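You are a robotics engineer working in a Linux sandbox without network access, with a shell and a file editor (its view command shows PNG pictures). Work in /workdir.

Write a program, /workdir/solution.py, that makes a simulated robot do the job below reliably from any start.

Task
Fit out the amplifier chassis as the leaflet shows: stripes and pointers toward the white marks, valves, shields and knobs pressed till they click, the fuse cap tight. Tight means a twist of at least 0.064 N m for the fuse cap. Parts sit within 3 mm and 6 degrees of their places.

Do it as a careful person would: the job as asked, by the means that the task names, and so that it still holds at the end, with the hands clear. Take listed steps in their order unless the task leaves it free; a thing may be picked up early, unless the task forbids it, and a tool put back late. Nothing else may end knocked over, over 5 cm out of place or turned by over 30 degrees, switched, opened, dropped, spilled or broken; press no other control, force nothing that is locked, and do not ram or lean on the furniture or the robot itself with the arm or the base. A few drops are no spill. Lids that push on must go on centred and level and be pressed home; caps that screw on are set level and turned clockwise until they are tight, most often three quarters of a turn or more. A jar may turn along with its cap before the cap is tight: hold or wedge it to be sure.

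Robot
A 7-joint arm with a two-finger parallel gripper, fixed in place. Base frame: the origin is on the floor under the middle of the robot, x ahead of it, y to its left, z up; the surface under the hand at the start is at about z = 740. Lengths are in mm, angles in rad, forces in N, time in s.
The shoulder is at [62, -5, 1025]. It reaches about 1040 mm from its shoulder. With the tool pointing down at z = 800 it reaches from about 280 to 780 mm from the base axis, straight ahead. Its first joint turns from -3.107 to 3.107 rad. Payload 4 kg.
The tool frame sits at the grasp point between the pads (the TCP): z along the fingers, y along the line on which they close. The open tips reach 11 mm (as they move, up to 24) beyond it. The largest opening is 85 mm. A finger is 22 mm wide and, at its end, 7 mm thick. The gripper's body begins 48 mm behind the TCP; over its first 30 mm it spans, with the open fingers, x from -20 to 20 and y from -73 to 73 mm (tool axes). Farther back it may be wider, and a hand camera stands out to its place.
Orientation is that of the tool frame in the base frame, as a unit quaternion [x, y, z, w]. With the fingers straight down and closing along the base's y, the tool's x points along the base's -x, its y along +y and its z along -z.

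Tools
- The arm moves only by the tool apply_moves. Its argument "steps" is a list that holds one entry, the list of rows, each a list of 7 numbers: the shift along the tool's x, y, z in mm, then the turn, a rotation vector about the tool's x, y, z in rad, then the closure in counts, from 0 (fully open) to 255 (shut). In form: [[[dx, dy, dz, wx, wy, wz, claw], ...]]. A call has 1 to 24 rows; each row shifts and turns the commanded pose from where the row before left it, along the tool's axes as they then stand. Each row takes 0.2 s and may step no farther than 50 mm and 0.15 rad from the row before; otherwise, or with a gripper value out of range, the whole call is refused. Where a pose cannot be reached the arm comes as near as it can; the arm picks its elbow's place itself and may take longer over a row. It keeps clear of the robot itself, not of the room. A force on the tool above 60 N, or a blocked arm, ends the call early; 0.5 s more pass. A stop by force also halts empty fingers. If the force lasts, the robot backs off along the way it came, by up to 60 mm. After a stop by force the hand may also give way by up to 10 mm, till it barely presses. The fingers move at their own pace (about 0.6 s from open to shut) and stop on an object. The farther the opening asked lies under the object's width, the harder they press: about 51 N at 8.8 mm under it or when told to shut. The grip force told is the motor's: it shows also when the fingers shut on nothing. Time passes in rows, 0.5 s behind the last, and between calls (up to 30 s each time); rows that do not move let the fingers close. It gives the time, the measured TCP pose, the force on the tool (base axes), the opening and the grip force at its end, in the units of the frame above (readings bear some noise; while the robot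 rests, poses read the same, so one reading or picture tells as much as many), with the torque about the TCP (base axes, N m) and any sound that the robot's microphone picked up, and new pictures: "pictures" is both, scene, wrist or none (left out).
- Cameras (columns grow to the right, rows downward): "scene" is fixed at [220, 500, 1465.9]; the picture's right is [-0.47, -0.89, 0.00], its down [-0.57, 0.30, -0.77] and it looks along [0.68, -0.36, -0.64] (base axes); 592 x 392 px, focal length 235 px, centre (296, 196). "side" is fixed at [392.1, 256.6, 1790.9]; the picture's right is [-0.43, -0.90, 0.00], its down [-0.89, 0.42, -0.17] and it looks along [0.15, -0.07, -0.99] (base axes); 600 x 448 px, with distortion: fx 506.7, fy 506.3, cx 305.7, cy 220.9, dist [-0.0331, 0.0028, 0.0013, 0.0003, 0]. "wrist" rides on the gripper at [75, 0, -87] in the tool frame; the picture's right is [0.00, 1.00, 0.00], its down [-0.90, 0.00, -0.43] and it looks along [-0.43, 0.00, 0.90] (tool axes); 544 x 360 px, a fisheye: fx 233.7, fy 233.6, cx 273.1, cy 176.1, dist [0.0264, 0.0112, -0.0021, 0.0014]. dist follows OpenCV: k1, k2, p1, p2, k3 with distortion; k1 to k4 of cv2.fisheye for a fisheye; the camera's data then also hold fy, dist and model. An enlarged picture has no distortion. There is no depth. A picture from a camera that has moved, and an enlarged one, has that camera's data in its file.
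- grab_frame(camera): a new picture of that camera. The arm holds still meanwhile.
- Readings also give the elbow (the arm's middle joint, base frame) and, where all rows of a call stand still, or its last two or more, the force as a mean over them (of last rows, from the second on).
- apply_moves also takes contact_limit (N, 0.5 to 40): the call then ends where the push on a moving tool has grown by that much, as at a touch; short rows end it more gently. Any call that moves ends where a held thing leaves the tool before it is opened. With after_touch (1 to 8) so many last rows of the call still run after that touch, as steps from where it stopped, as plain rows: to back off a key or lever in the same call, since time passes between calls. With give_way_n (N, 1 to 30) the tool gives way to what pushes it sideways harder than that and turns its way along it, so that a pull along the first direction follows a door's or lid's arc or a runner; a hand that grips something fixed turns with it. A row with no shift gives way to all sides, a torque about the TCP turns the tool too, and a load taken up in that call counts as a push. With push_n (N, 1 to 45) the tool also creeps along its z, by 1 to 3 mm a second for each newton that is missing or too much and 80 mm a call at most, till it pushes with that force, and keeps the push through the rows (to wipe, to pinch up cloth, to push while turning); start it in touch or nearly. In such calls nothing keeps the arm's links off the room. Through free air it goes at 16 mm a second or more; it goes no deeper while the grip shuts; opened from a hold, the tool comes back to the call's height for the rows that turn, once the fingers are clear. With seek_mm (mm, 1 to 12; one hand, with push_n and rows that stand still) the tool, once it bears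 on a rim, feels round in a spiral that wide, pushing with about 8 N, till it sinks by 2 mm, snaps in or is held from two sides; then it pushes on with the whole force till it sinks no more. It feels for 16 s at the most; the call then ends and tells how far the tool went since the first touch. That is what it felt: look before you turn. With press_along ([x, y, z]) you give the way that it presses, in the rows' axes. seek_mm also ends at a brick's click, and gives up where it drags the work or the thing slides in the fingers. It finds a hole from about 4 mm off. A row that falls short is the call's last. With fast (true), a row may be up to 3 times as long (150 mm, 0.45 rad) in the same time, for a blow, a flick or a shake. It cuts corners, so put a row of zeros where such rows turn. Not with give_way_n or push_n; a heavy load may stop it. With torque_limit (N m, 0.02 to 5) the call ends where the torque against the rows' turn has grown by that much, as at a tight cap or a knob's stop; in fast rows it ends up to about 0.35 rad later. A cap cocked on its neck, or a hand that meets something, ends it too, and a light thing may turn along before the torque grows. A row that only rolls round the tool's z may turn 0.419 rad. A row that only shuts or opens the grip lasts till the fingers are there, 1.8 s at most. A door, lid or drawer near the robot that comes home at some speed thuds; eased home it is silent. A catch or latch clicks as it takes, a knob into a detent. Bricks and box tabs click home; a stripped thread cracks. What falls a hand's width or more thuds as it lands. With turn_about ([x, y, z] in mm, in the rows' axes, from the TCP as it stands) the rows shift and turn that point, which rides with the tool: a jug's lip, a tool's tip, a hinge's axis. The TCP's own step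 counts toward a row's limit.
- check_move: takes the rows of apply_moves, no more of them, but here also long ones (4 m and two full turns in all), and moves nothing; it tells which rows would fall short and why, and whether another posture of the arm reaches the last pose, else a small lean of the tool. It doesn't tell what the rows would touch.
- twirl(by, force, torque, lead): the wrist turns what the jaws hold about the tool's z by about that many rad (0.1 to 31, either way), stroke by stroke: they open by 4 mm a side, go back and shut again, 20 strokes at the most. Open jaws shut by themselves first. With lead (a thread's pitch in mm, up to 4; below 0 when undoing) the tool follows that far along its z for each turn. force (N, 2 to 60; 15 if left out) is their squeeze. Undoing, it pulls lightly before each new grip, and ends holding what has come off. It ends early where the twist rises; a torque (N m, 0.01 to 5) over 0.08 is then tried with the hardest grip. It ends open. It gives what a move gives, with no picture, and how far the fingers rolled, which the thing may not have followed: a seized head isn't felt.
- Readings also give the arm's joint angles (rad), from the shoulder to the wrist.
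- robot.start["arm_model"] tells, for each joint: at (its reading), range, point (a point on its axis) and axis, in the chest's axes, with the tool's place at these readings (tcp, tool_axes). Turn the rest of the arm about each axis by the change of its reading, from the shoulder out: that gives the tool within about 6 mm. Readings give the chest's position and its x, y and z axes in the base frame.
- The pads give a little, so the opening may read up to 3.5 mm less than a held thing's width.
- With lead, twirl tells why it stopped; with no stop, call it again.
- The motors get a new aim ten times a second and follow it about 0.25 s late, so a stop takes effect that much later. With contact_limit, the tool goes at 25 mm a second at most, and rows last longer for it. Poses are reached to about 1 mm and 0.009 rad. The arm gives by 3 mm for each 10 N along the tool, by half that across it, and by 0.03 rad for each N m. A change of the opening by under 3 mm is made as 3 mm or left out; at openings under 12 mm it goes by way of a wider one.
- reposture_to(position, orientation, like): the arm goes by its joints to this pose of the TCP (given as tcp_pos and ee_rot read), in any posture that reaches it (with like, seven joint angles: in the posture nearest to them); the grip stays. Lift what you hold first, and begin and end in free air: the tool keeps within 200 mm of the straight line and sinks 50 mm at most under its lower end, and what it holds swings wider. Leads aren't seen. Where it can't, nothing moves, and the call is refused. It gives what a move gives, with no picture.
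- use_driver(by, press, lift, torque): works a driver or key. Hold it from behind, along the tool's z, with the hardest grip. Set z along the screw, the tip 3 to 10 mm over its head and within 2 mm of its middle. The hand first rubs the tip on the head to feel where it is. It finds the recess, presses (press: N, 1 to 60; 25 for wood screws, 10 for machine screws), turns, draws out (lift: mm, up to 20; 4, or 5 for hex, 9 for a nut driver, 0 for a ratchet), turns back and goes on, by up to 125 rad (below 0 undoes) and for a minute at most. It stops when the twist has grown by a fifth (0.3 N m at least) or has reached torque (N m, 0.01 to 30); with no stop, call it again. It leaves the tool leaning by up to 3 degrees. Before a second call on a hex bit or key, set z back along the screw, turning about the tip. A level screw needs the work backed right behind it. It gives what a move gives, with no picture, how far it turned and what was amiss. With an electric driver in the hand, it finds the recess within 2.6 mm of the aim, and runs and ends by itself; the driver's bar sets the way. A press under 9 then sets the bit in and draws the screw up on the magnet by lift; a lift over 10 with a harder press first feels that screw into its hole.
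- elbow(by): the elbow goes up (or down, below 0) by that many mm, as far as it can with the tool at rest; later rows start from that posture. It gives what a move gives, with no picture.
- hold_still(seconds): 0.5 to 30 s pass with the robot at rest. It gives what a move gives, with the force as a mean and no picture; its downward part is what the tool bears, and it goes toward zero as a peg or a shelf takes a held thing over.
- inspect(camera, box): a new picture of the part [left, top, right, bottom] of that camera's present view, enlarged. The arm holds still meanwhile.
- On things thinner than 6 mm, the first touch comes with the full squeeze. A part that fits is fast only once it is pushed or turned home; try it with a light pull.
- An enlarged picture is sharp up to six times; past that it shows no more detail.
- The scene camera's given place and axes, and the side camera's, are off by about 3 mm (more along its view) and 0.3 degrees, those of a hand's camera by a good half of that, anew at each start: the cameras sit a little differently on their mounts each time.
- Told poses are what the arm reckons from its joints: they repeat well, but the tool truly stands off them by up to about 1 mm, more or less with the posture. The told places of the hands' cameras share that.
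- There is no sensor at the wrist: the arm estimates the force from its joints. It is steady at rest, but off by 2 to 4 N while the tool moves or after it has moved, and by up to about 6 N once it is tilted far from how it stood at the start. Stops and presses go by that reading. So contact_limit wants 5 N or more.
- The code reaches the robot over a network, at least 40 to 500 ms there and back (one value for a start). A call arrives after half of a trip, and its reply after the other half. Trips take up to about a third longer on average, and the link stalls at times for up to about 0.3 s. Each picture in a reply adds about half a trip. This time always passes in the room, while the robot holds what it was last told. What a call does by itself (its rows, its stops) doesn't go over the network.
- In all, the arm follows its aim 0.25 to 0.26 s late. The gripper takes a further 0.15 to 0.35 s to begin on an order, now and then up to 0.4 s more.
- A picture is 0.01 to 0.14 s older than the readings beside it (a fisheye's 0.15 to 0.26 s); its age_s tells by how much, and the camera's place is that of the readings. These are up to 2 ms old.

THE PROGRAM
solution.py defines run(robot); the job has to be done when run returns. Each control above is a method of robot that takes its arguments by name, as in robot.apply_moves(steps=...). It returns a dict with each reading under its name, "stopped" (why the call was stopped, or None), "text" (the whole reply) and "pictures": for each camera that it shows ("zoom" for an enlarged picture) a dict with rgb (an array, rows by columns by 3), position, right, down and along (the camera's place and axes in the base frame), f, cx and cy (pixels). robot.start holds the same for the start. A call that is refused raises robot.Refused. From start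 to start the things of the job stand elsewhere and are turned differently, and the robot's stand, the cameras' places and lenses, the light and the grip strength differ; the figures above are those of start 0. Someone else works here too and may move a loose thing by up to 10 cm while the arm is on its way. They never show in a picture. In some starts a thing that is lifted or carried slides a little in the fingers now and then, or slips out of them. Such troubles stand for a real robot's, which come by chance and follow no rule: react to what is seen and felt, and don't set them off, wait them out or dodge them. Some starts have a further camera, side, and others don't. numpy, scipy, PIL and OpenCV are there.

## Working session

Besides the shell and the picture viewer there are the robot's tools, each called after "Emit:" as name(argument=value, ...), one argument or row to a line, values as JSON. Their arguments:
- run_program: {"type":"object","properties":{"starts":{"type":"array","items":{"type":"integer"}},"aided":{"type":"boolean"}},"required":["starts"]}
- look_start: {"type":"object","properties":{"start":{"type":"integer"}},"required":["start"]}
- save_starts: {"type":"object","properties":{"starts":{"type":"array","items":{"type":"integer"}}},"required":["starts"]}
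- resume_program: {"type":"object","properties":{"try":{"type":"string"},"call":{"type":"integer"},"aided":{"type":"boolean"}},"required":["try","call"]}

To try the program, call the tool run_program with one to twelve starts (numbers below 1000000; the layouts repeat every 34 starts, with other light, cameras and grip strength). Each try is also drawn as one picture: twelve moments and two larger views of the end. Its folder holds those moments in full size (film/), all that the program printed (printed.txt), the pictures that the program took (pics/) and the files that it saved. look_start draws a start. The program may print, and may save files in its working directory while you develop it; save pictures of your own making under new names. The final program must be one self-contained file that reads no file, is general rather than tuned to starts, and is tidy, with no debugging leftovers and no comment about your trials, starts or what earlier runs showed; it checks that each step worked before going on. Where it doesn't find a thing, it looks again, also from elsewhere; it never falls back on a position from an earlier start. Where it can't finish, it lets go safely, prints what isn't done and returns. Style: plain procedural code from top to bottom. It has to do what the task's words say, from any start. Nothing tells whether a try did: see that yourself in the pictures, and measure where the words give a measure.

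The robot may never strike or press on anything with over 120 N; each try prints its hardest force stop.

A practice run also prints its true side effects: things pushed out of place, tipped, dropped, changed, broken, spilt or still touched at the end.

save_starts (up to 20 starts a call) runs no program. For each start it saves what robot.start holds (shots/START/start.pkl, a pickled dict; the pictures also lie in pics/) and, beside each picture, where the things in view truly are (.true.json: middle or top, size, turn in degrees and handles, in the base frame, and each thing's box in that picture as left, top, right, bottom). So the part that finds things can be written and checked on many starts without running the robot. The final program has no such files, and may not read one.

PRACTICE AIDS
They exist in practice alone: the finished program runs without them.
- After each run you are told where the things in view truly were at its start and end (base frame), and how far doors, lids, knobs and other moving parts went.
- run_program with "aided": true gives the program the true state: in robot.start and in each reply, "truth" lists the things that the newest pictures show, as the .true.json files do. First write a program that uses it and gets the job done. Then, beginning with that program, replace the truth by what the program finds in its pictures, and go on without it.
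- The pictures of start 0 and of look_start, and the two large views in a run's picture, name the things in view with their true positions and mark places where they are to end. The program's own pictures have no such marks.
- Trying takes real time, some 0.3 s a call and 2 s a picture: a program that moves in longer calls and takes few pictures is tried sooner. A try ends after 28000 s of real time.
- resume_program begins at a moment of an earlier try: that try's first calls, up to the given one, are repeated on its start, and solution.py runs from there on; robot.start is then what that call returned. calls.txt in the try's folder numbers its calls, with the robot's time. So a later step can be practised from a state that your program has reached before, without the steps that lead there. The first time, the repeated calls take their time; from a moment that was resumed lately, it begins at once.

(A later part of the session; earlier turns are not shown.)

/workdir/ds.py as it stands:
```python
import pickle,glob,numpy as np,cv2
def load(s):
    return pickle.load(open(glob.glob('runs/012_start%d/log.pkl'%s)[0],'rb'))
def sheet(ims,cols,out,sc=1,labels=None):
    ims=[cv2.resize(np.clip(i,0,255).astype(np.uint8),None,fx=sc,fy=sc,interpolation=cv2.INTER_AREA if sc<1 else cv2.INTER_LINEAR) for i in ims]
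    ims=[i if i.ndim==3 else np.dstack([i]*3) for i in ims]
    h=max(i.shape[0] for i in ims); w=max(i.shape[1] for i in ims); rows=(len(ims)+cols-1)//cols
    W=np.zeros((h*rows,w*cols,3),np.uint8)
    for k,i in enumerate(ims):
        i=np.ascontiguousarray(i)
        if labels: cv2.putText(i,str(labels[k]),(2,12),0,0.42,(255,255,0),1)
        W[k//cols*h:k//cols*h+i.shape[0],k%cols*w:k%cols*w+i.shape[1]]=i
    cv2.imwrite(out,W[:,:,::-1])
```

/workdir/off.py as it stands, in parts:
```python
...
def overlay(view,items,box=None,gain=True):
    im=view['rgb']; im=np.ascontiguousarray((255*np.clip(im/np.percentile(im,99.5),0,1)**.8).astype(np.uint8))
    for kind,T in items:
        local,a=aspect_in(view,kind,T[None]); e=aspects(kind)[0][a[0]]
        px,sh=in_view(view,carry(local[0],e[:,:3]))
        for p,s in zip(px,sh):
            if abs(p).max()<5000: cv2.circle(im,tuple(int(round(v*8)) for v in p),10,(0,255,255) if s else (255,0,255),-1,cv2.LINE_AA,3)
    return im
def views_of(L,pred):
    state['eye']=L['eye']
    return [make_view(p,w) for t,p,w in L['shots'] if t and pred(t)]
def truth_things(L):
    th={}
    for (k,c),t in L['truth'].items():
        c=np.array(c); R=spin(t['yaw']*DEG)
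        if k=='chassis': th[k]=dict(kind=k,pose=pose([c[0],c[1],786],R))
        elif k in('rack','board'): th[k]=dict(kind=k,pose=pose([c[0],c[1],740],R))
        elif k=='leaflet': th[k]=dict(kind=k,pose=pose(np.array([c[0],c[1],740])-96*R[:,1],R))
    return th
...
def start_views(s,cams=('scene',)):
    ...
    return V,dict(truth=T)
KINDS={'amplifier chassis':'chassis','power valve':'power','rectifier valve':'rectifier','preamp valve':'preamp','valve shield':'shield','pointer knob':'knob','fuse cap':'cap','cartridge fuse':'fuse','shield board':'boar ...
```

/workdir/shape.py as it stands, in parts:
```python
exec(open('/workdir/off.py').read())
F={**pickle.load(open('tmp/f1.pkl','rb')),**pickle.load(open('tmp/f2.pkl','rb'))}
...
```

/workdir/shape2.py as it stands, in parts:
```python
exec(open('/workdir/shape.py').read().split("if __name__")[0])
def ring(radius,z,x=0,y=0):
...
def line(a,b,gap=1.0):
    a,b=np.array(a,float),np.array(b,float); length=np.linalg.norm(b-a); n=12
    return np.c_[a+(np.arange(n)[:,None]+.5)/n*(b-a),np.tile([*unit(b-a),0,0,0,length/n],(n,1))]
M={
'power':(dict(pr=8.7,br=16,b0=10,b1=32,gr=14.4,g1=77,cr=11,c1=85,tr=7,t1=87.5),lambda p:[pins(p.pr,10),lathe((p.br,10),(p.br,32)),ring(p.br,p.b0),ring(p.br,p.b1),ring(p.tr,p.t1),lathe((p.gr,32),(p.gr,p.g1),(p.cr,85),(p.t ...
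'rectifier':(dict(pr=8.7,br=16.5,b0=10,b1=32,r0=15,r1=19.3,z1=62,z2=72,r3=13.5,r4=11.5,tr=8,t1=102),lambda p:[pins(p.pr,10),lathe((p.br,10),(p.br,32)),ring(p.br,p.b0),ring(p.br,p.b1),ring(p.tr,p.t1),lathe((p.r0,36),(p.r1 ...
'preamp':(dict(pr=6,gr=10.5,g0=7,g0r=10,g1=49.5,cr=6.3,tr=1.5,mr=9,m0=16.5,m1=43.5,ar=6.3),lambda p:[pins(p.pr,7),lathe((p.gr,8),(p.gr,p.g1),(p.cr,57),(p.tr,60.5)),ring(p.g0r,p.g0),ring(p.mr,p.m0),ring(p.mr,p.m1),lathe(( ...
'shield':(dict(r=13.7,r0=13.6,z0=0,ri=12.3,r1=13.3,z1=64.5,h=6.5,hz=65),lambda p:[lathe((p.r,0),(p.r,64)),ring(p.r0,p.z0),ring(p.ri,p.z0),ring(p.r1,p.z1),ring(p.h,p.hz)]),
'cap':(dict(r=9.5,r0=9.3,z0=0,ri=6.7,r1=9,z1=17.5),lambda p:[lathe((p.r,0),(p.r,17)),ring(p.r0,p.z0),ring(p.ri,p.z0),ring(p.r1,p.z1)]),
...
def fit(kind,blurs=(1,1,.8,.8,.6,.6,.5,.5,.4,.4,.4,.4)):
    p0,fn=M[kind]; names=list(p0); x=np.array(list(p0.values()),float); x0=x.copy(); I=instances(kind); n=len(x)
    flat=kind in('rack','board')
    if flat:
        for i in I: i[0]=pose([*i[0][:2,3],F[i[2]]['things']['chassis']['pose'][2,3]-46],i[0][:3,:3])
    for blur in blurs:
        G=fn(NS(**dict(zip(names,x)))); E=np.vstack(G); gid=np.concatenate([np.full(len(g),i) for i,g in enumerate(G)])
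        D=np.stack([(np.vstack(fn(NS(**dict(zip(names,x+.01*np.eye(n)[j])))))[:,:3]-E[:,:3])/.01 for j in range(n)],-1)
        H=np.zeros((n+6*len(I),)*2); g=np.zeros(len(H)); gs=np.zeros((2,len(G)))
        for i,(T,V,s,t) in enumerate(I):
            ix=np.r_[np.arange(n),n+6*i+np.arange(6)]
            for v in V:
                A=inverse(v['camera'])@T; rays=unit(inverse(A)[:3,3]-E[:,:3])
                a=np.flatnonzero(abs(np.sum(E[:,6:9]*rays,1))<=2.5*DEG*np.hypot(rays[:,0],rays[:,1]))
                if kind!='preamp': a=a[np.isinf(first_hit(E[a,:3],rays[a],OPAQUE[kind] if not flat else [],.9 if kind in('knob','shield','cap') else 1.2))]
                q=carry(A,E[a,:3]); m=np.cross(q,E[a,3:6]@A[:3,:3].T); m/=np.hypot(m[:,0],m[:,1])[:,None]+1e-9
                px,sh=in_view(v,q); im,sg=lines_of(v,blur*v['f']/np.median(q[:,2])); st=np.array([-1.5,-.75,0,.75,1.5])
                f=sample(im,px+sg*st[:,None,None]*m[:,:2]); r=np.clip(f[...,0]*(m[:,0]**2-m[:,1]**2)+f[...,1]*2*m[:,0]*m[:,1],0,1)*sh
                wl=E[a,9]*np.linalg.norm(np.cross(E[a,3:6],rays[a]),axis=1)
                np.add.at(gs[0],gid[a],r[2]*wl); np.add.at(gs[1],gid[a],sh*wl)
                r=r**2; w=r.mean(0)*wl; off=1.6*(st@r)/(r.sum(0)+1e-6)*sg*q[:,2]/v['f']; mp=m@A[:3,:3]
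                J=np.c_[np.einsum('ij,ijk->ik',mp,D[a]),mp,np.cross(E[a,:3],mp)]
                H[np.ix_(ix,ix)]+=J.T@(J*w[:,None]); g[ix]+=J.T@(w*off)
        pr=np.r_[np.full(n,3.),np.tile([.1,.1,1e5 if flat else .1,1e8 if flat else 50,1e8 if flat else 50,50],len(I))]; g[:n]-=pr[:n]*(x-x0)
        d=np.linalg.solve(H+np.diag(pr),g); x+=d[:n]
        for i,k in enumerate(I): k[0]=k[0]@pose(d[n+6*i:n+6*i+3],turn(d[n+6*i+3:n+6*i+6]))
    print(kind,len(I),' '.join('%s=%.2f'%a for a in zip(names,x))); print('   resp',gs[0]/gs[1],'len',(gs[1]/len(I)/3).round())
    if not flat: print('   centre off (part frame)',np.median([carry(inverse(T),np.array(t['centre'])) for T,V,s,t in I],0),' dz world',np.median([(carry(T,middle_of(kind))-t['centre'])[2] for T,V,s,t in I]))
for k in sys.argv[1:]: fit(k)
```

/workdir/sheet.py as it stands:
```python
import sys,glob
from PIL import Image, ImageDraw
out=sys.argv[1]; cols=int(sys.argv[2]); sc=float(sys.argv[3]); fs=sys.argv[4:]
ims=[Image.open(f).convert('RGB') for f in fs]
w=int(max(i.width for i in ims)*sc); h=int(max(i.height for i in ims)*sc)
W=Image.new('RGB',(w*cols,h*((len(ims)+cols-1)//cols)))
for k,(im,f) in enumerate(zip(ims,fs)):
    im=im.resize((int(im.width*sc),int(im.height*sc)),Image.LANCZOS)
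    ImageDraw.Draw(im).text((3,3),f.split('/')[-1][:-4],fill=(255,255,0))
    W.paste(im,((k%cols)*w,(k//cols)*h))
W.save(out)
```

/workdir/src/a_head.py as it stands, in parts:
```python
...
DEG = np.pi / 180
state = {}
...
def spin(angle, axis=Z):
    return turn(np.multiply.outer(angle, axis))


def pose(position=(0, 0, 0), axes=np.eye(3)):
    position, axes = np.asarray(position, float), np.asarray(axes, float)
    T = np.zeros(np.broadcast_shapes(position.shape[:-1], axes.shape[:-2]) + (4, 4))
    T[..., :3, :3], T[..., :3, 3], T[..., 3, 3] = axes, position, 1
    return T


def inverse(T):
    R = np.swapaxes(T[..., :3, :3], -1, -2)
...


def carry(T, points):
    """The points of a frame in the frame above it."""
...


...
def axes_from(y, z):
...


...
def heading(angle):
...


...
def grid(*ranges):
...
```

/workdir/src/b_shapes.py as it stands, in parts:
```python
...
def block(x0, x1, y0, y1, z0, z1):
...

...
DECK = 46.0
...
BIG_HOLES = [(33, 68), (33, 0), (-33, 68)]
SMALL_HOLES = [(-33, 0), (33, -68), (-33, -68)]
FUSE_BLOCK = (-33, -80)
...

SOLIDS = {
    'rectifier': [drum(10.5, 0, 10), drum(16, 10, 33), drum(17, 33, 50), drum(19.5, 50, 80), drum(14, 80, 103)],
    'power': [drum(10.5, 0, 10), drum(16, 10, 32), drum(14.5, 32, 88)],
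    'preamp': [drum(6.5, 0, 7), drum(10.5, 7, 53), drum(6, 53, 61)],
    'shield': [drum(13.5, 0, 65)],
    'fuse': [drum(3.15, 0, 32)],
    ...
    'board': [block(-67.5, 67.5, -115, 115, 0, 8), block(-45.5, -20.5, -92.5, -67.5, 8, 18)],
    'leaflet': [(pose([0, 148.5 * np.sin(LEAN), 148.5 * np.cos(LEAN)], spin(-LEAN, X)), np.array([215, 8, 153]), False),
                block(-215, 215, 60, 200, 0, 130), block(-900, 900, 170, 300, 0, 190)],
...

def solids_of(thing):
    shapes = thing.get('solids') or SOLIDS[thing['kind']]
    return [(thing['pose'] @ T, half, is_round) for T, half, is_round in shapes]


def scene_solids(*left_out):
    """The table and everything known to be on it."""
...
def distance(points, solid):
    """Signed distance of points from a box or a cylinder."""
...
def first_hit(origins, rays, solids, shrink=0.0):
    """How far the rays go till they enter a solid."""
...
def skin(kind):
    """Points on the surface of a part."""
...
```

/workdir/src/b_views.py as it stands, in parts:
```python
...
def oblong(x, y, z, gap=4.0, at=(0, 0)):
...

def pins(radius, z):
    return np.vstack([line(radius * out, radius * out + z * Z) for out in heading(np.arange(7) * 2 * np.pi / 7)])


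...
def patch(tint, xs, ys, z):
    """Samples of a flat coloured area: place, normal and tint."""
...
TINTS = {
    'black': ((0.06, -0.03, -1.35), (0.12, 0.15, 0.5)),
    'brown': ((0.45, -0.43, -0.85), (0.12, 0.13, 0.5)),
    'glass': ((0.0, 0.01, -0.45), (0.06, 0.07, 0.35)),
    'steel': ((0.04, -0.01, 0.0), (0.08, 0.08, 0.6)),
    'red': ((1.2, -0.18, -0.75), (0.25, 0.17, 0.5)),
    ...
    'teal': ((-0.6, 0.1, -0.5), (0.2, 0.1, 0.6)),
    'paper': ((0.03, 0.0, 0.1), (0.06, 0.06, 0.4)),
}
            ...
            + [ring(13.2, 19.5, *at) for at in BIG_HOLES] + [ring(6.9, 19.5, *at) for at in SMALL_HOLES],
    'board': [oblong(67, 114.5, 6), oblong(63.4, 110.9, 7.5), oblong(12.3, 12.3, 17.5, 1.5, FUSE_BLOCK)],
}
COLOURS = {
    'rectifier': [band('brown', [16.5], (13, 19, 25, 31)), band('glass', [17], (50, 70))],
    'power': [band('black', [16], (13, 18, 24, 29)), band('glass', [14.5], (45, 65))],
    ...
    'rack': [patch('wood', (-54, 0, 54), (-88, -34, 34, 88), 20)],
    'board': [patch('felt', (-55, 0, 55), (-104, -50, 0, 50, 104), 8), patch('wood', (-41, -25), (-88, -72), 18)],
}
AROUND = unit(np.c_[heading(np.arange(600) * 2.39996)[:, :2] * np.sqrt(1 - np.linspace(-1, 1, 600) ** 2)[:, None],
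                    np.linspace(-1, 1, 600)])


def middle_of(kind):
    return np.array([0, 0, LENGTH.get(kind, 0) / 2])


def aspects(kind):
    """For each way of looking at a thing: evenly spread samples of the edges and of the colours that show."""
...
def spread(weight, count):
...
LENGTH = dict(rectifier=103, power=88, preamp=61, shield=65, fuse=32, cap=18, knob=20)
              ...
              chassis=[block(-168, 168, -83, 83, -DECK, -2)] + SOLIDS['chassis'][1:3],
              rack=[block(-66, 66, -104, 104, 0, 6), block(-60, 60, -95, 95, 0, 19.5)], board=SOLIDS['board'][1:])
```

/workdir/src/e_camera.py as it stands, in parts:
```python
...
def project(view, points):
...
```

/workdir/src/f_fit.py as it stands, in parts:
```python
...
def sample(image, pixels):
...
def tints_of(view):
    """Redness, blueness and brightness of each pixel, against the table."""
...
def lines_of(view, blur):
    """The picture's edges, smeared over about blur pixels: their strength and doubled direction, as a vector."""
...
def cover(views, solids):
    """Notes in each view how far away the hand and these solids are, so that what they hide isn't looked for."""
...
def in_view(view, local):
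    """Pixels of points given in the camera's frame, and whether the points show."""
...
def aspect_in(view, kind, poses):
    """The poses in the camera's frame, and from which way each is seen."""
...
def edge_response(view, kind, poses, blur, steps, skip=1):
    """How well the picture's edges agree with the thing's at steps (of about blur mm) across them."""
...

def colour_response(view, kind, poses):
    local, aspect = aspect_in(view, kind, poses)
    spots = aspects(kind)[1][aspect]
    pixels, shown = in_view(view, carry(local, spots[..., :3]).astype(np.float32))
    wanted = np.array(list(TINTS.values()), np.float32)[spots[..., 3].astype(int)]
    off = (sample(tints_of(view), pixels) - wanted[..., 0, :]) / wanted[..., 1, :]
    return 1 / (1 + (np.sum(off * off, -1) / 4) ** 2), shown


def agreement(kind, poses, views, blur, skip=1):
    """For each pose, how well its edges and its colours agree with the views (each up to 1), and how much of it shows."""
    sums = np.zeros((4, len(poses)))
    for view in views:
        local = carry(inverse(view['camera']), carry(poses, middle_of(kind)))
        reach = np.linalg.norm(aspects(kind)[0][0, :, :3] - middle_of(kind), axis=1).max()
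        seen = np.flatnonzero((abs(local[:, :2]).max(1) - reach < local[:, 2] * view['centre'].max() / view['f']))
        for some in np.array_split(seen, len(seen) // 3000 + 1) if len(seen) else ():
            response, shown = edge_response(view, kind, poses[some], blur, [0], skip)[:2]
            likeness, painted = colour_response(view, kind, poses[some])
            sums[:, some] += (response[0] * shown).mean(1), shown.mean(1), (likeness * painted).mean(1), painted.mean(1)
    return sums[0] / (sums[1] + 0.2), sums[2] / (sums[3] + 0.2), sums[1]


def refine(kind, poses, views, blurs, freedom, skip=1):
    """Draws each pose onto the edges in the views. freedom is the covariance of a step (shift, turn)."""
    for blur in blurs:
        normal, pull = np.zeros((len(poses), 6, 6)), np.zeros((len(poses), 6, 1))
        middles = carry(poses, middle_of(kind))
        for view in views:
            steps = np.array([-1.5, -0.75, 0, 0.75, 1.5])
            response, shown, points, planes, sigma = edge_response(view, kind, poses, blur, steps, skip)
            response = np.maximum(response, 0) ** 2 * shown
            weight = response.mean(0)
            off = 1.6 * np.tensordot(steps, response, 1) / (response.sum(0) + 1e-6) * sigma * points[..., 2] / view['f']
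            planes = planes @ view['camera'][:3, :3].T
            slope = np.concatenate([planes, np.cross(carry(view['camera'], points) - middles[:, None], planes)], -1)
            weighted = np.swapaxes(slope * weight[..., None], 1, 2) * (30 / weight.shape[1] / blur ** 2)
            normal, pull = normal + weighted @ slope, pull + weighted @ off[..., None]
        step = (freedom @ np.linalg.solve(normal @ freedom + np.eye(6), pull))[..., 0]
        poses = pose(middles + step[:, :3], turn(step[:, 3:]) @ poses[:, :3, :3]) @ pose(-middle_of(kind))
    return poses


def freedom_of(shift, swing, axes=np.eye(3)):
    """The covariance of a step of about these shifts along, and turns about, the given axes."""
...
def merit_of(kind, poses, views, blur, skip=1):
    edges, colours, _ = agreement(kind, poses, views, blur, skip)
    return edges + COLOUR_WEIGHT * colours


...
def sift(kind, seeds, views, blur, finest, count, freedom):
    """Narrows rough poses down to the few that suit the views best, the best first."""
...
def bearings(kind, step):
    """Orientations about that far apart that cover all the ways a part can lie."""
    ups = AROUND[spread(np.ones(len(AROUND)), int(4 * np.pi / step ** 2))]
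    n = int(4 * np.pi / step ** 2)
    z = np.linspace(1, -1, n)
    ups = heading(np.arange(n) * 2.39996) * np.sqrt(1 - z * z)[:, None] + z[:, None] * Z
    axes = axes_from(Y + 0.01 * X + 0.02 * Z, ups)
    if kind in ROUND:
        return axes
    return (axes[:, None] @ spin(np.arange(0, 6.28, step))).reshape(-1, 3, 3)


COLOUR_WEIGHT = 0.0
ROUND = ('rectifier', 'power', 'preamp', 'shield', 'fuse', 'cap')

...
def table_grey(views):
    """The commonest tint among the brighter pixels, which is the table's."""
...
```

```bash
cd /workdir && sed -i "s/blur\*v\['f'\]\/np.median(q\[:,2\]))/blur*v['f']\/max(np.median(q[:,2]),50))/" shape2.py && python - <<'EOF'
exec(open('/workdir/off.py').read())
src=open('shape2.py').read().split("for k in sys.argv")[0].replace("exec(open('/workdir/shape.py').read().split(\"if __name__\")[0])","")
def instances(kind):
    out=[]
    for s in range(12):
        V,L=start_views(s,('scene','side')); L=load(68+s); th=truth_things(L)
        V+=views_of(L,lambda t:t[0] in('wide','extra'))
        cover(V,[]); out.append([th['leaflet']['pose'],V,s,None])
    return out
exec(src.replace("flat=kind in('rack','board')","flat=True").replace("    if flat:\n        for i in I: i[0]=pose([*i[0][:2,3],F[i[2]]['things']['chassis']['pose'][2,3]-46],i[0][:3,:3])\n","").replace("[.1,.1,1e5","[50,50,1e5"))
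def leaf(p):
    P=lambda x,v:(x,p.y0+v*np.sin(p.lean/200),v*np.cos(p.lean/200))
    box=lambda x0,x1,v0,v1:[line(P(x0,v0),P(x1,v0)),line(P(x0,v1),P(x1,v1)),line(P(x0,v0),P(x0,v1)),line(P(x1,v0),P(x1,v1))]
    return box(-p.w,p.w,p.v0,p.v1)+box(p.a,p.b,p.c,p.d)+[line(P(-200,v),P(200,v)) for v in(p.g1,p.g2,p.g3)]+[line(P(x,14),P(x,270)) for x in(-p.gx,p.gx)]
M['leaflet']=(dict(lean=31*DEG*200,y0=0,w=210,v0=3,v1=310,a=75,b=196,c=21,d=81,g1=100,g2=187,g3=274,gx=67),leaf)
fit('leaflet',(4,4,4,3,3,3,3,2,2,2,2,2))
EOF
```

```text
leaflet 12 lean=102.82 y0=-0.87 w=210.99 v0=4.40 v1=308.25 a=74.24 b=194.54 c=19.59 d=79.09 g1=99.41 g2=187.59 g3=281.30 gx=68.11
   resp [0.61 0.55 0.68 0.7  0.73 0.72 0.67 0.65 0.39 0.37 0.23 0.36 0.33] len [518. 210. 256. 263. 152. 136.  64.  63. 441. 347. 225. 225. 237.]
```

```bash
cd /workdir && python - <<'EOF'
s=open('src/b_shapes.py').read()
a=s.index("LEAN = "); b=s.index("SOLIDS = {")
s=s[:a]+"SHEET = pose(axes=spin(60.5 * DEG, X))\n\n"+s[b:]
a=s.index("    'leaflet': [(pose"); b=s.index("}\n\n\ndef solids_of")
s=s[:a]+"""    'leaflet': [(SHEET @ pose([0, 156, -6]), np.array([214, 158, 10]), False), block(-214, 214, 75, 200, 0, 130),
                block(-214, 214, 140, 200, 0, 250), block(-800, 800, 185, 290, 0, 230)],
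"""+s[b:]
open('src/b_shapes.py','w').write(s)
s=open('src/b_views.py').read()
s=s.replace("""def pins(""","""def on_sheet(samples):
    \"\"\"Samples laid out on the leaflet's page, as the page leans.\"\"\"
    samples = np.vstack(samples)
    samples[:, :3], samples[:, 3:6] = carry(SHEET, samples[:, :3]), carry(SHEET, samples[:, 3:6])
    return samples


def pins(""")
s=s.replace("""1.5, FUSE_BLOCK)],
""","""1.5, FUSE_BLOCK)],
    'leaflet': [on_sheet([oblong(211, 152, 0, 6, (0, 156)), oblong(60, 30, 0, 6, (134.4, 49.3)), oblong(200, 44, 0, 6, (0, 143.5)),
                          oblong(68, 131, 0, 6, (0, 145))])],
""")
s=s.replace("""patch('wood', (-41, -25), (-88, -72), 18)],
""","""patch('wood', (-41, -25), (-88, -72), 18)],
    'leaflet': [on_sheet([patch('paper', (-120, 0, 110), (92, 182, 262), 0), patch('paper', (100, 150, 190), [292], 0),
                          patch('dark print', (95, 135, 175), (28, 53), 0), patch('dark print', (-160, -120), [218], 0),
                          patch('dark print', (-30, 25), [45], 0)])],
""")
s=s.replace("""    'paper': (""","""    'dark print': ((-0.1, -0.03, -1.1), (0.1, 0.08, 0.45)),
    'paper': (""")
s=s.replace("board=SOLIDS['board'][1:])","board=SOLIDS['board'][1:], leaflet=[])")
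s=s.replace("np.array([0, 0, LENGTH.get(kind, 0) / 2])","carry(SHEET, [0, 150, 0]) if kind == 'leaflet' else np.array([0, 0, LENGTH.get(kind, 0) / 2])")
open('src/b_views.py','w').write(s)
s=open('src/f_fit.py').read()
a=s.index("def colour_response"); b=s.index("def agreement")
s=s[:a]+'''def likeness(view, pixels, tint):
    wanted = np.array(list(TINTS.values()), np.float32)[tint]
    off = (sample(tints_of(view), pixels) - wanted[..., 0, :]) / wanted[..., 1, :]
    return 1 / (1 + (np.sum(off * off, -1) / 5) ** 2)


def colour_response(view, kind, poses):
    local, aspect = aspect_in(view, kind, poses)
    spots = aspects(kind)[1][aspect]
    pixels, shown = in_view(view, carry(local, spots[..., :3]).astype(np.float32))
    return likeness(view, pixels, spots[..., 3].astype(int)), shown


'''+s[b:]
s=s.replace("likeness, painted = colour_response","alike, painted = colour_response").replace("(likeness * painted)","(alike * painted)")
s=s.replace("    return edges + COLOUR_WEIGHT * colours","    return np.maximum(edges + 0.1, 0) * (colours + 0.1)").replace("COLOUR_WEIGHT = 0.0\n","")
s=s.replace("    ups = AROUND[spread(np.ones(len(AROUND)), int(4 * np.pi / step ** 2))]\n","")
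open('src/f_fit.py','w').write(s)
EOF
cat > src/g_find.py <<'EOF'


# ---------------------------------------------------------------- finding things

def tint_map(views, points, tint):
    """For each point, how much it looks like that tint in the views that show it."""
    alike, count = 0, 0.3
    for view in views:
        pixels, shown = in_view(view, carry(inverse(view['camera']), points))
        alike, count = alike + shown * likeness(view, pixels, list(TINTS).index(tint)), count + shown
    return alike / count


def edge_map(views, points):
    """For each point, how many edges run near it in the views that show it."""
    busy, count = 0, 0.3
    for view in views:
        if 'busy' not in view:
            view['busy'] = cv2.GaussianBlur(np.linalg.norm(lines_of(view, 2)[0], axis=2) ** 2, (0, 0), 10)
        pixels, shown = in_view(view, carry(inverse(view['camera']), points))
        busy, count = busy + shown * np.minimum(sample(view['busy'], pixels), 0.1) * 10, count + shown
    return busy / count


def plot(centre, reach, pitch, z):
    """A square of points around the centre, and its shape."""
    steps = np.arange(-reach, reach + 1, pitch)
    return grid(centre[0] + steps, centre[1] + steps, [z]), (len(steps), len(steps))


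def find_fixture(kind, views, centre, reach):
    """The pose of the chassis, rack, board or leaflet, or None."""
    tint, level, pitch = {'chassis': ('green', DECK, 14), 'rack': ('wood', 20, 10), 'board': ('felt', 8, 10),
                          'leaflet': ('dark print', 43, 12)}[kind]
    points, shape = plot(centre, reach, pitch, state['table'] + level)
    heat = ndimage.uniform_filter(tint_map(views, points, tint).reshape(shape), 3 if kind == 'leaflet' else 9).ravel()
    spot = carry(SHEET, [134, 49, 0]) if kind == 'leaflet' else (kind != 'chassis') * level * Z
    seeds = pose(points[np.argsort(-heat)[:500], None], spin(np.arange(0, 360, 8) * DEG)).reshape(-1, 4, 4) @ pose(-spot)
    seeds = seeds[np.argsort(-sum(colour_response(view, kind, seeds)[0].mean(1) for view in views))[:4000]]
    best = sift(kind, seeds, views, 7.0, 1.5, 60, freedom_of((10, 10, 1), (0, 0, 0.1)))[:1]
    return best[0], merit_of(kind, best, views, 1.5)[0]
EOF
cat > t3.py <<'EOF'
exec(open('/workdir/off.py').read())
for s in map(int,sys.argv[1:]):
    V,L=start_views(s); th=truth_things(L); cover(V,[]); state['grey']=table_grey(V); out=''
    t=time.time()
    for k in('chassis','rack','board','leaflet'):
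        T,m=find_fixture(k,V,(500,0),700)
        if k in th:
            D=inverse(th[k]['pose'])@T; out+=' | %s %.2f d%3.0f a%4.0f'%(k[:4],m,np.linalg.norm(D[:2,3]),np.degrees(np.arctan2(D[1,0],D[0,0])))
        else: out+=' | %s %.2f ?'%(k[:4],m)
    print(s,state['grey'],out,'%.0fs'%(time.time()-t))
EOF
export OMP_NUM_THREADS=1 OPENBLAS_NUM_THREADS=1; python t3.py `seq 0 16` > tmp/o1 & python t3.py `seq 17 33` > tmp/o2; wait; cat tmp/o1 tmp/o2
```

```text
0 [ 0.06 -0.19]  | chas 0.38 d  3 a   1 | rack 0.26 ? | boar 0.24 d  4 a   0 | leaf 0.39 ? 4s
1 [ 0.1 -0.2]  | chas 0.38 d  6 a   1 | rack 0.36 ? | boar 0.34 ? | leaf 0.40 ? 2s
2 [ 0.1  -0.21]  | chas 0.46 d  2 a   1 | rack 0.30 ? | boar 0.43 d  4 a   0 | leaf 0.44 ? 2s
3 [ 0.16 -0.24]  | chas 0.33 d  5 a   0 | rack 0.26 d  3 a   0 | boar 0.13 ? | leaf 0.40 d  4 a  -0 2s
4 [ 0.05 -0.2 ]  | chas 0.34 d  5 a   2 | rack 0.40 ? | boar 0.34 d  5 a   0 | leaf 0.39 ? 2s
5 [ 0.11 -0.25]  | chas 0.30 d  5 a  -0 | rack 0.11 d 15 a 176 | boar 0.34 ? | leaf 0.27 d 65 a  -7 2s
6 [ 0.06 -0.23]  | chas 0.34 d  1 a   0 | rack 0.19 ? | boar 0.35 ? | leaf 0.42 ? 2s
7 [ 0.1  -0.22]  | chas 0.44 d  3 a  -0 | rack 0.33 ? | boar 0.22 d  2 a   0 | leaf 0.41 ? 2s
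8 [ 0.07 -0.24]  | chas 0.41 d  2 a  -0 | rack 0.24 ? | boar 0.27 d  3 a   1 | leaf 0.42 ? 2s
9 [ 0.08 -0.21]  | chas 0.45 d  5 a  -0 | rack 0.31 ? | boar 0.30 ? | leaf 0.37 ? 2s
10 [ 0.08 -0.18]  | chas 0.45 d  5 a   1 | rack 0.36 ? | boar 0.38 d 11 a   0 | leaf 0.40 d  6 a  -1 2s
11 [ 0.09 -0.21]  | chas 0.35 d  8 a   1 | rack 0.34 ? | boar 0.21 d 13 a   1 | leaf 0.39 ? 2s
12 [ 0.08 -0.19]  | chas 0.32 d  4 a   2 | rack 0.19 d  4 a  -0 | boar 0.33 ? | leaf 0.35 d  1 a  -0 2s
13 [ 0.08 -0.23]  | chas 0.36 d  6 a   0 | rack 0.20 ? | boar 0.32 d 11 a   0 | leaf 0.46 ? 2s
14 [ 0.07 -0.22]  | chas 0.39 d  6 a   0 | rack 0.24 ? | boar 0.18 ? | leaf 0.43 ? 2s
15 [ 0.09 -0.23]  | chas 0.35 d  2 a   1 | rack 0.21 ? | boar 0.38 ? | leaf 0.41 ? 2s
16 [ 0.06 -0.19]  | chas 0.29 d  2 a  -2 | rack 0.25 ? | boar 0.36 d  3 a   1 | leaf 0.42 ? 2s
17 [ 0.05 -0.17]  | chas 0.40 d  9 a   0 | rack 0.25 ? | boar 0.37 d  6 a   1 | leaf 0.39 ? 4s
18 [ 0.13 -0.22]  | chas 0.27 d 12 a   0 | rack 0.11 d 18 a  -2 | boar 0.31 ? | leaf 0.23 d193 a -23 2s
19 [ 0.14 -0.22]  | chas 0.27 d  5 a   1 | rack 0.20 d517 a  35 | boar 0.40 ? | leaf 0.38 ? 2s
20 [ 0.11 -0.2 ]  | chas 0.43 d  1 a   1 | rack 0.25 ? | boar 0.35 d  2 a   1 | leaf 0.42 ? 2s
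21 [ 0.08 -0.2 ]  | chas 0.33 d  6 a   0 | rack 0.26 d547 a  36 | boar 0.42 ? | leaf 0.43 ? 2s
22 [ 0.06 -0.22]  | chas 0.30 d  6 a  -0 | rack 0.25 d523 a-141 | boar 0.30 ? | leaf 0.39 ? 2s
23 [ 0.07 -0.23]  | chas 0.25 d  4 a  -0 | rack 0.13 d 27 a   1 | boar 0.34 ? | leaf 0.29 d 74 a  -6 2s
24 [ 0.06 -0.14]  | chas 0.39 d  1 a   1 | rack 0.21 ? | boar 0.36 d  6 a   1 | leaf 0.22 ? 2s
25 [ 0.1  -0.21]  | chas 0.44 d  4 a   0 | rack 0.30 d  8 a   1 | boar 0.43 ? | leaf 0.43 ? 2s
26 [ 0.17 -0.25]  | chas 0.25 d 10 a   0 | rack 0.18 ? | boar 0.35 ? | leaf 0.40 ? 2s
27 [ 0.06 -0.22]  | chas 0.34 d  4 a   1 | rack 0.23 ? | boar 0.22 d  4 a   1 | leaf 0.20 ? 2s
28 [ 0.1  -0.25]  | chas 0.37 d  6 a  -0 | rack 0.18 ? | boar 0.35 ? | leaf 0.30 d 80 a  -2 3s
29 [ 0.09 -0.23]  | chas 0.38 d  1 a   0 | rack 0.23 ? | boar 0.31 d  3 a   1 | leaf 0.39 ? 2s
30 [ 0.1  -0.22]  | chas 0.42 d  1 a   0 | rack 0.21 ? | boar 0.41 d  4 a   0 | leaf 0.44 ? 2s
31 [ 0.05 -0.21]  | chas 0.41 d  4 a   0 | rack 0.21 ? | boar 0.33 d  4 a   0 | leaf 0.35 d  2 a  -0 2s
32 [ 0.05 -0.19]  | chas 0.46 d  7 a   0 | rack 0.23 d480 a  32 | boar 0.48 ? | leaf 0.37 ? 2s
33 [ 0.08 -0.21]  | chas 0.34 d  3 a   1 | rack 0.21 ? | boar 0.41 ? | leaf 0.44 ? 2s
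```

```bash
cd /workdir && cat >> src/g_find.py <<'EOF'


def ground_under(points):
    """The height of what lies under these points."""
    fixed = [solid for name in ('chassis', 'rack', 'board') for solid in solids_of(state[name])]
    above = points * (1, 1, 0) + 2000 * Z
    return np.maximum(2000 - first_hit(above, np.broadcast_to(-Z, above.shape), fixed), state['table'])


def search(kind, views, centre, reach, count):
    """The likeliest poses of parts of this kind around the centre, with their merit, the best first."""
    small = kind in ('cap', 'knob', 'fuse')
    points, shape = plot(centre, reach, 4 if small else 5, 0)
    points[:, 2] = ground_under(points) + SOLIDS[kind][kind in ('power', 'rectifier', 'preamp')][1][0]
    heat = tint_map(views, points, MAIN_TINT[kind])
    heat = ndimage.uniform_filter(heat.reshape(shape), 2 if kind == 'fuse' else 3).ravel() * edge_map(views, points)
    for thing in state['things']:
        if thing['kind'] not in ('chassis', 'rack', 'board'):
            for solid in solids_of(thing):
                heat[distance(points, solid) < 2] = 0
    spots = points[np.argsort(-heat)[:min(500 if kind in ('cap', 'knob') else 2500, np.sum(heat > 0.08))]]
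    if not len(spots):
        return []
    axes = bearings(kind, 36 * DEG) if kind in ('cap', 'knob') else np.r_[axes_from(Z, heading(np.arange(24) * 15 * DEG)), [np.eye(3)]]
    anchor = 21 * Z if kind in ('power', 'rectifier') else middle_of(kind)
    rest = -((skin(kind) - anchor) @ axes[:, 2].T).min(0)
    if kind == 'knob':
        spots = spots[:200]
    places = (spots * (1, 1, 0) + ground_under(spots)[:, None] * Z)[:, None] + rest[:, None] * Z
    seeds = pose(places, axes).reshape(-1, 4, 4) @ pose(-anchor)
    blur = 1.8 if small else 2.5
    merit, middles, found = merit_of(kind, seeds, views, blur, 3), carry(seeds, middle_of(kind)), []
    for _ in range(count):
        if merit.max() <= 0:
            break
        gap = np.linalg.norm(middles - middles[np.argmax(merit)], axis=1)
        near = np.flatnonzero(gap < 30)
        near = near[np.argsort(-merit[near])[:400]]
        merit[gap < 22] = 0
        useful = [view for view in views if in_view(view, carry(inverse(view['camera']), middles[near]))[1].any()]
        best = sift(kind, seeds[near], useful, blur, 0.7, 40, freedom_of(4, 0.2))[:1]
        found.append((merit_of(kind, best, useful, 0.7)[0], best[0]))
    return sorted(found, key=lambda entry: -entry[0])


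MAIN_TINT = dict(rectifier='brown', power='black', preamp='glass', shield='steel', fuse='steel', cap='red', knob='cream')
EOF
cat > t4.py <<'EOF'
exec(open('/workdir/off.py').read())
F={**pickle.load(open('tmp/f1.pkl','rb')),**pickle.load(open('tmp/f2.pkl','rb'))}
N=dict(cap=1,knob=2,rectifier=1,power=2,shield=3,preamp=3,fuse=1)
for s in map(int,sys.argv[1:]):
    L=load(s); state['eye_fix']=F[s]['eye_fix']; th=F[s]['things']; state.update(th); state['things']=list(th.values())
    V=views_of(L,lambda t:t[0] in('rack','board','chassis','wide')); state['grey']=table_grey(V)
    cover(V,scene_solids()[1:]); out=''; t0=time.time()
    for k in('cap','knob','rectifier','power','shield','preamp'):
        tr=[(np.array(c),t) for (kk,c),t in L['truth'].items() if kk==k]
        n=N[k]
        if k in('rectifier','power','preamp'):
            holes=SMALL_HOLES if k=='preamp' else BIG_HOLES
            P=th['rack']['pose']@pose([(*h,13 if k=='preamp' else 9) for h in holes])
            P=refine(k,P,V,[1.5,1,1,.7],freedom_of(1,.02)); m=merit_of(k,P,V,.7)
            out+=' | %s rack'%k[:4]
            for T,mm in zip(P,m):
                ok=min(np.linalg.norm(c-carry(T,middle_of(k))) for c,t in tr)<6
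                out+=' %.2f%s'%(mm,'+' if ok else '-')
                if ok: state['things'].append(dict(kind=k,pose=T)); n-=1
            cover(V,scene_solids()[1:])
        out+=' | %s'%k[:4]
        got=0
        for m,T in search(k,V,th['chassis']['pose'][:3,3],560,n+3):
            d=[np.linalg.norm(c-carry(T,middle_of(k))) for c,t in tr]; ok=min(d)<7
            out+=' %.2f%s'%(m,'+' if ok else ('~' if min(d)<30 else '-'))
            if ok and got<n: state['things'].append(dict(kind=k,pose=T)); got+=1
        if got<n: out+=' MISSED'
        cover(V,scene_solids()[1:])
    print(s,out,'%.0fs'%(time.time()-t0),flush=True)
EOF
export OMP_NUM_THREADS=1 OPENBLAS_NUM_THREADS=1; python t4.py `seq 68 73` > tmp/o1 & python t4.py `seq 74 79` > tmp/o2; wait; cat tmp/o1 tmp/o2
```

```text
68  | cap 0.53+ 0.18~ 0.10- 0.10- | knob 0.36+ 0.33~ 0.23- 0.23- 0.21- MISSED | rect rack 0.26+ 0.19- 0.06- | rect 0.13- 0.12- 0.12- | powe rack 0.19- 0.21+ 0.10- | powe 0.37- 0.36- 0.36- 0.33- MISSED | shie 0.44+ 0.42+ 0.40+ 0.33- 0.28- 0.27- | prea rack 0.14+ 0.21+ 0.02- | prea 0.31- 0.26- 0.26- 0.23- MISSED 44s
69  | cap 0.54+ 0.20- 0.16- 0.12- | knob 0.40+ 0.40+ 0.21- 0.20- 0.19- | rect rack 0.27+ 0.03- 0.20- | rect 0.23- 0.17- 0.13- | powe rack 0.16- 0.06- 0.27+ | powe 0.51+ 0.44- 0.40- 0.35- | shie 0.53+ 0.53+ 0.45+ 0.34- 0.32- 0.30- | prea rack 0.17+ 0.04- 0.18+ | prea 0.41+ 0.31- 0.28- 0.26- 47s
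70  | cap 0.61+ 0.26- 0.26- 0.15- | knob 0.43+ 0.42+ 0.24- 0.21- 0.21- | rect rack 0.32+ 0.17- 0.22- | rect 0.25- 0.12- 0.11~ | powe rack 0.14- 0.24+ 0.24+ | powe 0.32- 0.29- 0.28- | shie 0.65+ 0.56+ 0.56+ 0.42~ 0.29- 0.28- | prea rack 0.14+ 0.03- 0.17+ | prea 0.43+ 0.31~ 0.31- 0.28- 45s
71  | cap 0.49+ 0.14- 0.14- 0.14- | knob 0.42+ 0.35- 0.35+ 0.29- 0.22- | rect rack 0.30+ 0.19- 0.18- | rect 0.25- 0.20- 0.17- | powe rack 0.12- 0.28+ 0.28+ | powe 0.35- 0.28- 0.25- | shie 0.53+ 0.53+ 0.48+ 0.37- 0.26- 0.25- | prea rack 0.03- 0.15+ 0.12+ | prea 0.31+ 0.31- 0.28- 0.23~ 40s
72  | cap 0.70+ 0.24- 0.12- 0.11- | knob 0.53+ 0.52+ 0.28- 0.25- 0.25- | rect rack 0.08- 0.04- 0.27- | rect 0.56+ 0.32- 0.30- 0.18- | powe rack 0.12- 0.09- 0.31+ | powe 0.58+ 0.50- 0.48- 0.43- | shie 0.58+ 0.56+ 0.46+ 0.37- 0.34- 0.26- | prea rack 0.03- 0.25+ 0.19+ | prea 0.42+ 0.34- 0.34~ 0.29- 44s
73  | cap 0.50+ 0.23- 0.15- 0.12- | knob 0.43+ 0.39+ 0.25- 0.24- 0.21- | rect rack 0.37+ 0.04- 0.24- | rect 0.27- 0.24- 0.21- | powe rack 0.13- 0.09- 0.32+ | powe 0.45+ 0.24- 0.24~ 0.23- | shie 0.55+ 0.53+ 0.30- 0.30- 0.29~ 0.26- MISSED | prea rack 0.03- 0.17+ 0.16+ | prea 0.39+ 0.31- 0.28- 0.27- 53s
74  | cap 0.48+ 0.20- 0.20- 0.12- | knob 0.36+ 0.33+ 0.26- 0.23- 0.22- | rect rack 0.25+ 0.17- 0.22- | rect 0.24- 0.22- 0.12- | powe rack 0.11- 0.27+ 0.28+ | powe 0.48- 0.48- 0.47- | shie 0.60+ 0.41+ 0.41+ 0.34- 0.31- 0.30- | prea rack 0.14+ 0.17+ 0.15+ | prea 0.32- 0.32- 0.29- 52s
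75  | cap 0.60+ 0.24- 0.18- 0.15- | knob 0.46+ 0.41+ 0.23- 0.23- 0.22- | rect rack 0.24+ 0.04- 0.21- | rect 0.23- 0.15- 0.12- | powe rack 0.11- 0.08- 0.23+ | powe 0.48- 0.45+ 0.38- 0.37- | shie 0.54+ 0.51+ 0.41~ 0.35- 0.32- 0.30- MISSED | prea rack 0.03- 0.19+ 0.16+ | prea 0.36- 0.34- 0.28+ 0.24- 46s
76  | cap 0.51+ 0.24- 0.16- 0.14- | knob 0.47+ 0.46+ 0.25- 0.23- 0.21- | rect rack 0.28+ 0.15- 0.22- | rect 0.26- 0.22- 0.01- | powe rack 0.21- 0.26+ 0.31+ | powe 0.46- 0.44- 0.43- | shie 0.53+ 0.45+ 0.41+ 0.31- 0.30- 0.28- | prea rack 0.16+ 0.21+ 0.17+ | prea 0.27- 0.25- 0.25- 42s
77  | cap 0.46+ 0.19- 0.18- 0.10- | knob 0.39+ 0.36+ 0.28- 0.28- 0.24- | rect rack 0.24+ 0.04- 0.19- | rect 0.22- 0.16- 0.14- | powe rack 0.14- 0.07- 0.28+ | powe 0.44- 0.44+ 0.33- 0.33- | shie 0.56+ 0.52+ 0.44+ 0.31- 0.29- 0.28- | prea rack 0.16+ 0.19+ 0.17+ | prea 0.31- 0.31- 0.30- 45s
78  | cap 0.47+ 0.20- 0.12- 0.11- | knob 0.40+ 0.38+ 0.27- 0.23- 0.23- | rect rack 0.35+ 0.25- 0.23- | rect 0.27- 0.27- 0.20- | powe rack 0.15- 0.29+ 0.30+ | powe 0.39- 0.27- 0.25- | shie 0.59+ 0.51+ 0.44+ 0.33- 0.32- 0.31- | prea rack 0.14+ 0.20+ 0.17+ | prea 0.32- 0.30- 0.29- 42s
79  | cap 0.71+ 0.21- 0.20- 0.18- | knob 0.46+ 0.39+ 0.26- 0.24- 0.22- | rect rack 0.29+ 0.03- 0.22- | rect 0.24- 0.15- 0.13~ | powe rack 0.13- 0.06- 0.28+ | powe 0.51+ 0.47- 0.43- 0.39- | shie 0.51+ 0.45+ 0.43+ 0.33- 0.32- 0.30- | prea rack 0.03- 0.04- 0.19+ | prea 0.46+ 0.40+ 0.32- 0.31- 0.29- 61s
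```

```bash
cd /workdir && python - <<'EOF'
s=open('src/f_fit.py').read()
a=s.index("def colour_response"); b=s.index("def refine")
s=s[:a]+'''def colour_response(view, kind, poses):
    local, aspect = aspect_in(view, kind, poses)
    spots = aspects(kind)[1][aspect]
    pixels, shown = in_view(view, carry(local, spots[..., :3]).astype(np.float32))
    return likeness(view, pixels, spots[..., 3].astype(int)), shown, spots[..., 3] == list(TINTS).index(MAIN_TINT[kind])


def agreement(kind, poses, views, blur, skip=1):
    """For each pose, how well its edges and its colours agree with the views (each up to 1), and in how many it shows."""
    sums = np.zeros((6, len(poses)))
    for view in views:
        local = carry(inverse(view['camera']), carry(poses, middle_of(kind)))
        reach = np.linalg.norm(aspects(kind)[0][0, :, :3] - middle_of(kind), axis=1).max()
        seen = np.flatnonzero((abs(local[:, :2]).max(1) - reach < local[:, 2] * view['centre'].max() / view['f']))
        for some in np.array_split(seen, len(seen) // 3000 + 1) if len(seen) else ():
            response, shown = edge_response(view, kind, poses[some], blur, [0], skip)[:2]
            alike, painted, main = colour_response(view, kind, poses[some])
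            sums[:, some] += [term.mean(1) for term in (response[0] * shown, shown, alike * painted, painted,
                                                        alike * painted * main, painted * main)]
    doubt = 0.2 * min(len(views), 3)
    return sums[0] / (sums[1] + doubt), np.minimum(sums[2] / (sums[3] + 0.1), sums[4] / (sums[5] + 0.05)), sums[1]


'''+s[b:]
s+="""MAIN_TINT = dict(rectifier='brown', power='black', preamp='glass', shield='steel', fuse='steel', cap='red', knob='cream',
                 chassis='green', rack='wood', board='felt', leaflet='dark print')
"""
open('src/f_fit.py','w').write(s)
s=open('src/g_find.py').read()
s=s[:s.index("\n\nMAIN_TINT")]
s=s.replace("""    tint, level, pitch = {'chassis': ('green', DECK, 14), 'rack': ('wood', 20, 10), 'board': ('felt', 8, 10),
                          'leaflet': ('dark print', 43, 12)}[kind]
""","""    level, pitch = {'chassis': (DECK, 14), 'rack': (20, 10), 'board': (8, 10), 'leaflet': (43, 12)}[kind]
""").replace("tint_map(views, points, tint).reshape(shape), 3 if","tint_map(views, points, MAIN_TINT[kind]).reshape(shape), 3 if")
open('src/g_find.py','w').write(s)
s=open('t4.py').read()
s=s.replace("('cap','knob','rectifier','power','shield','preamp')","('cap','knob','shield','rectifier','power','preamp')")
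s=s.replace("            if ok and got<n","""            if (not ok and m>.27) or (ok and m<.33):
                c=carry(T,middle_of(k)); vs=sorted(V,key=lambda v:-agreement(k,T[None],[v],.7)[2][0]*v['f'])[:1]
                for v in vs:
                    p=project(v,c); h=60*v['f']/np.linalg.norm(c-v['camera'][:3,3]); A=np.array([[1,0,h-p[0]],[0,1,h-p[1]]])*100/h
                    ims.append(cv2.warpAffine(overlay(v,[(k,T)]),A,(200,200))); lab.append('%d %s %.2f%s z%d'%(s,k[:4],m,'-+'[int(ok)],c[2]))
            if ok and got<n""").replace("for s in map","ims=[];lab=[]\nfor s in map")
s+="sheet(ims[:32],8,'tmp/fp%s.png'%sys.argv[1],1,lab)\n"
open('t4.py','w').write(s)
EOF
export OMP_NUM_THREADS=1 OPENBLAS_NUM_THREADS=1; python t4.py `seq 68 73` > tmp/o1 & python t4.py `seq 74 79` > tmp/o2; wait; cat tmp/o1 tmp/o2 | sed 's/| [a-z]* rack[^|]*//g; s/0\.//g'; python sheet.py tmp/a.png 1 1 tmp/fp68.png tmp/fp74.png
```

```text
68  | cap 51+ 16~ 10- 10- | knob 34+ 32+ 23- 22- 20- | shie 42+ 41+ 39+ 32- 29- 26- | rect 20- 11- 11- | powe 40- 39- 39- 33+ | prea 27- 26- 25- 25- MISSED 45s
69  | cap 52+ 19- 15- 12- | knob 39+ 38+ 20- 20- 20- | shie 52+ 51+ 43+ 34- 31- 30- | rect 22- 12- 10~ | powe 49+ 47- 43- 38- | prea 40+ 30- 27- 25- 49s
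70  | cap 58+ 22- 22- 14- | knob 41+ 40+ 23- 20- 20- | shie 60+ 53+ 53+ 40~ 27- 23- | rect 24- 21- 11~ | powe 35- 32- 24- | prea 42+ 31~ 30- 27- 50s
71  | cap 47+ 13- 13- 13- | knob 40+ 33+ 28- 21- 21- | shie 51+ 51+ 46+ 35- 24- 23- | rect 32- 22- 22- | powe 38- 33- 23- | prea 30+ 30- 27- 22~ 51s
72  | cap 68+ 22- 11- 11- | knob 51+ 50+ 28- 24- 24- | shie 58+ 54+ 44+ 42- 36- 30- | rect 53+ 31- 29- 15- | powe 56+ 54- 52- 47- | prea 41+ 33~ 33- 27- 52s
73  | cap 48+ 19- 14- 11- | knob 41+ 38+ 24- 23- 21- | shie 53+ 50+ 28- 28- 28~ 26- MISSED | rect 30- 26- 23- | powe 42+ 26- 23~ 21- | prea 38+ 29- 27- 26- 52s
74  | cap 46+ 18- 18- 11- | knob 35+ 32+ 26- 21- 21- | shie 57+ 40+ 39+ 38- 32- 29- | rect 22- 20- 12- | powe 52- 52- 51- | prea 31- 31- 28- 54s
75  | cap 58+ 22- 17- 14- | knob 44+ 40+ 23- 22- 19- | shie 53+ 49+ 39~ 33- 27- 25- MISSED | rect 22- 11~ 10- | powe 51- 42+ 41- 39- | prea 34- 32- 27+ 24- 49s
76  | cap 49+ 21- 15- 14- | knob 45+ 44+ 25- 23- 20- | shie 51+ 44+ 40+ 29- 28- 28- | rect 25- 21- 10- | powe 50- 47- 46- | prea 27- 25- 23- 47s
77  | cap 44+ 18- 17- 10- | knob 37+ 35+ 27- 27- 23- | shie 54+ 50+ 43+ 35- 31- 28- | rect 21- 11- 11- | powe 48- 42+ 35- 32- | prea 30- 30- 28- 58s
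78  | cap 45+ 19- 11- 10- | knob 38+ 37+ 26- 22- 22- | shie 57+ 49+ 43+ 31- 29- 28- | rect 30- 26- 23- | powe 38- 25- 22- | prea 31- 29- 28- 51s
79  | cap 69+ 19- 18- 16- | knob 44+ 38+ 25- 23- 22- | shie 47+ 39+ 37- 33- 30- 23- MISSED | rect 20- 13~ 11- | powe 51- 47+ 46- 42- | prea 44+ 39+ 31- 29- 28- 52s
```

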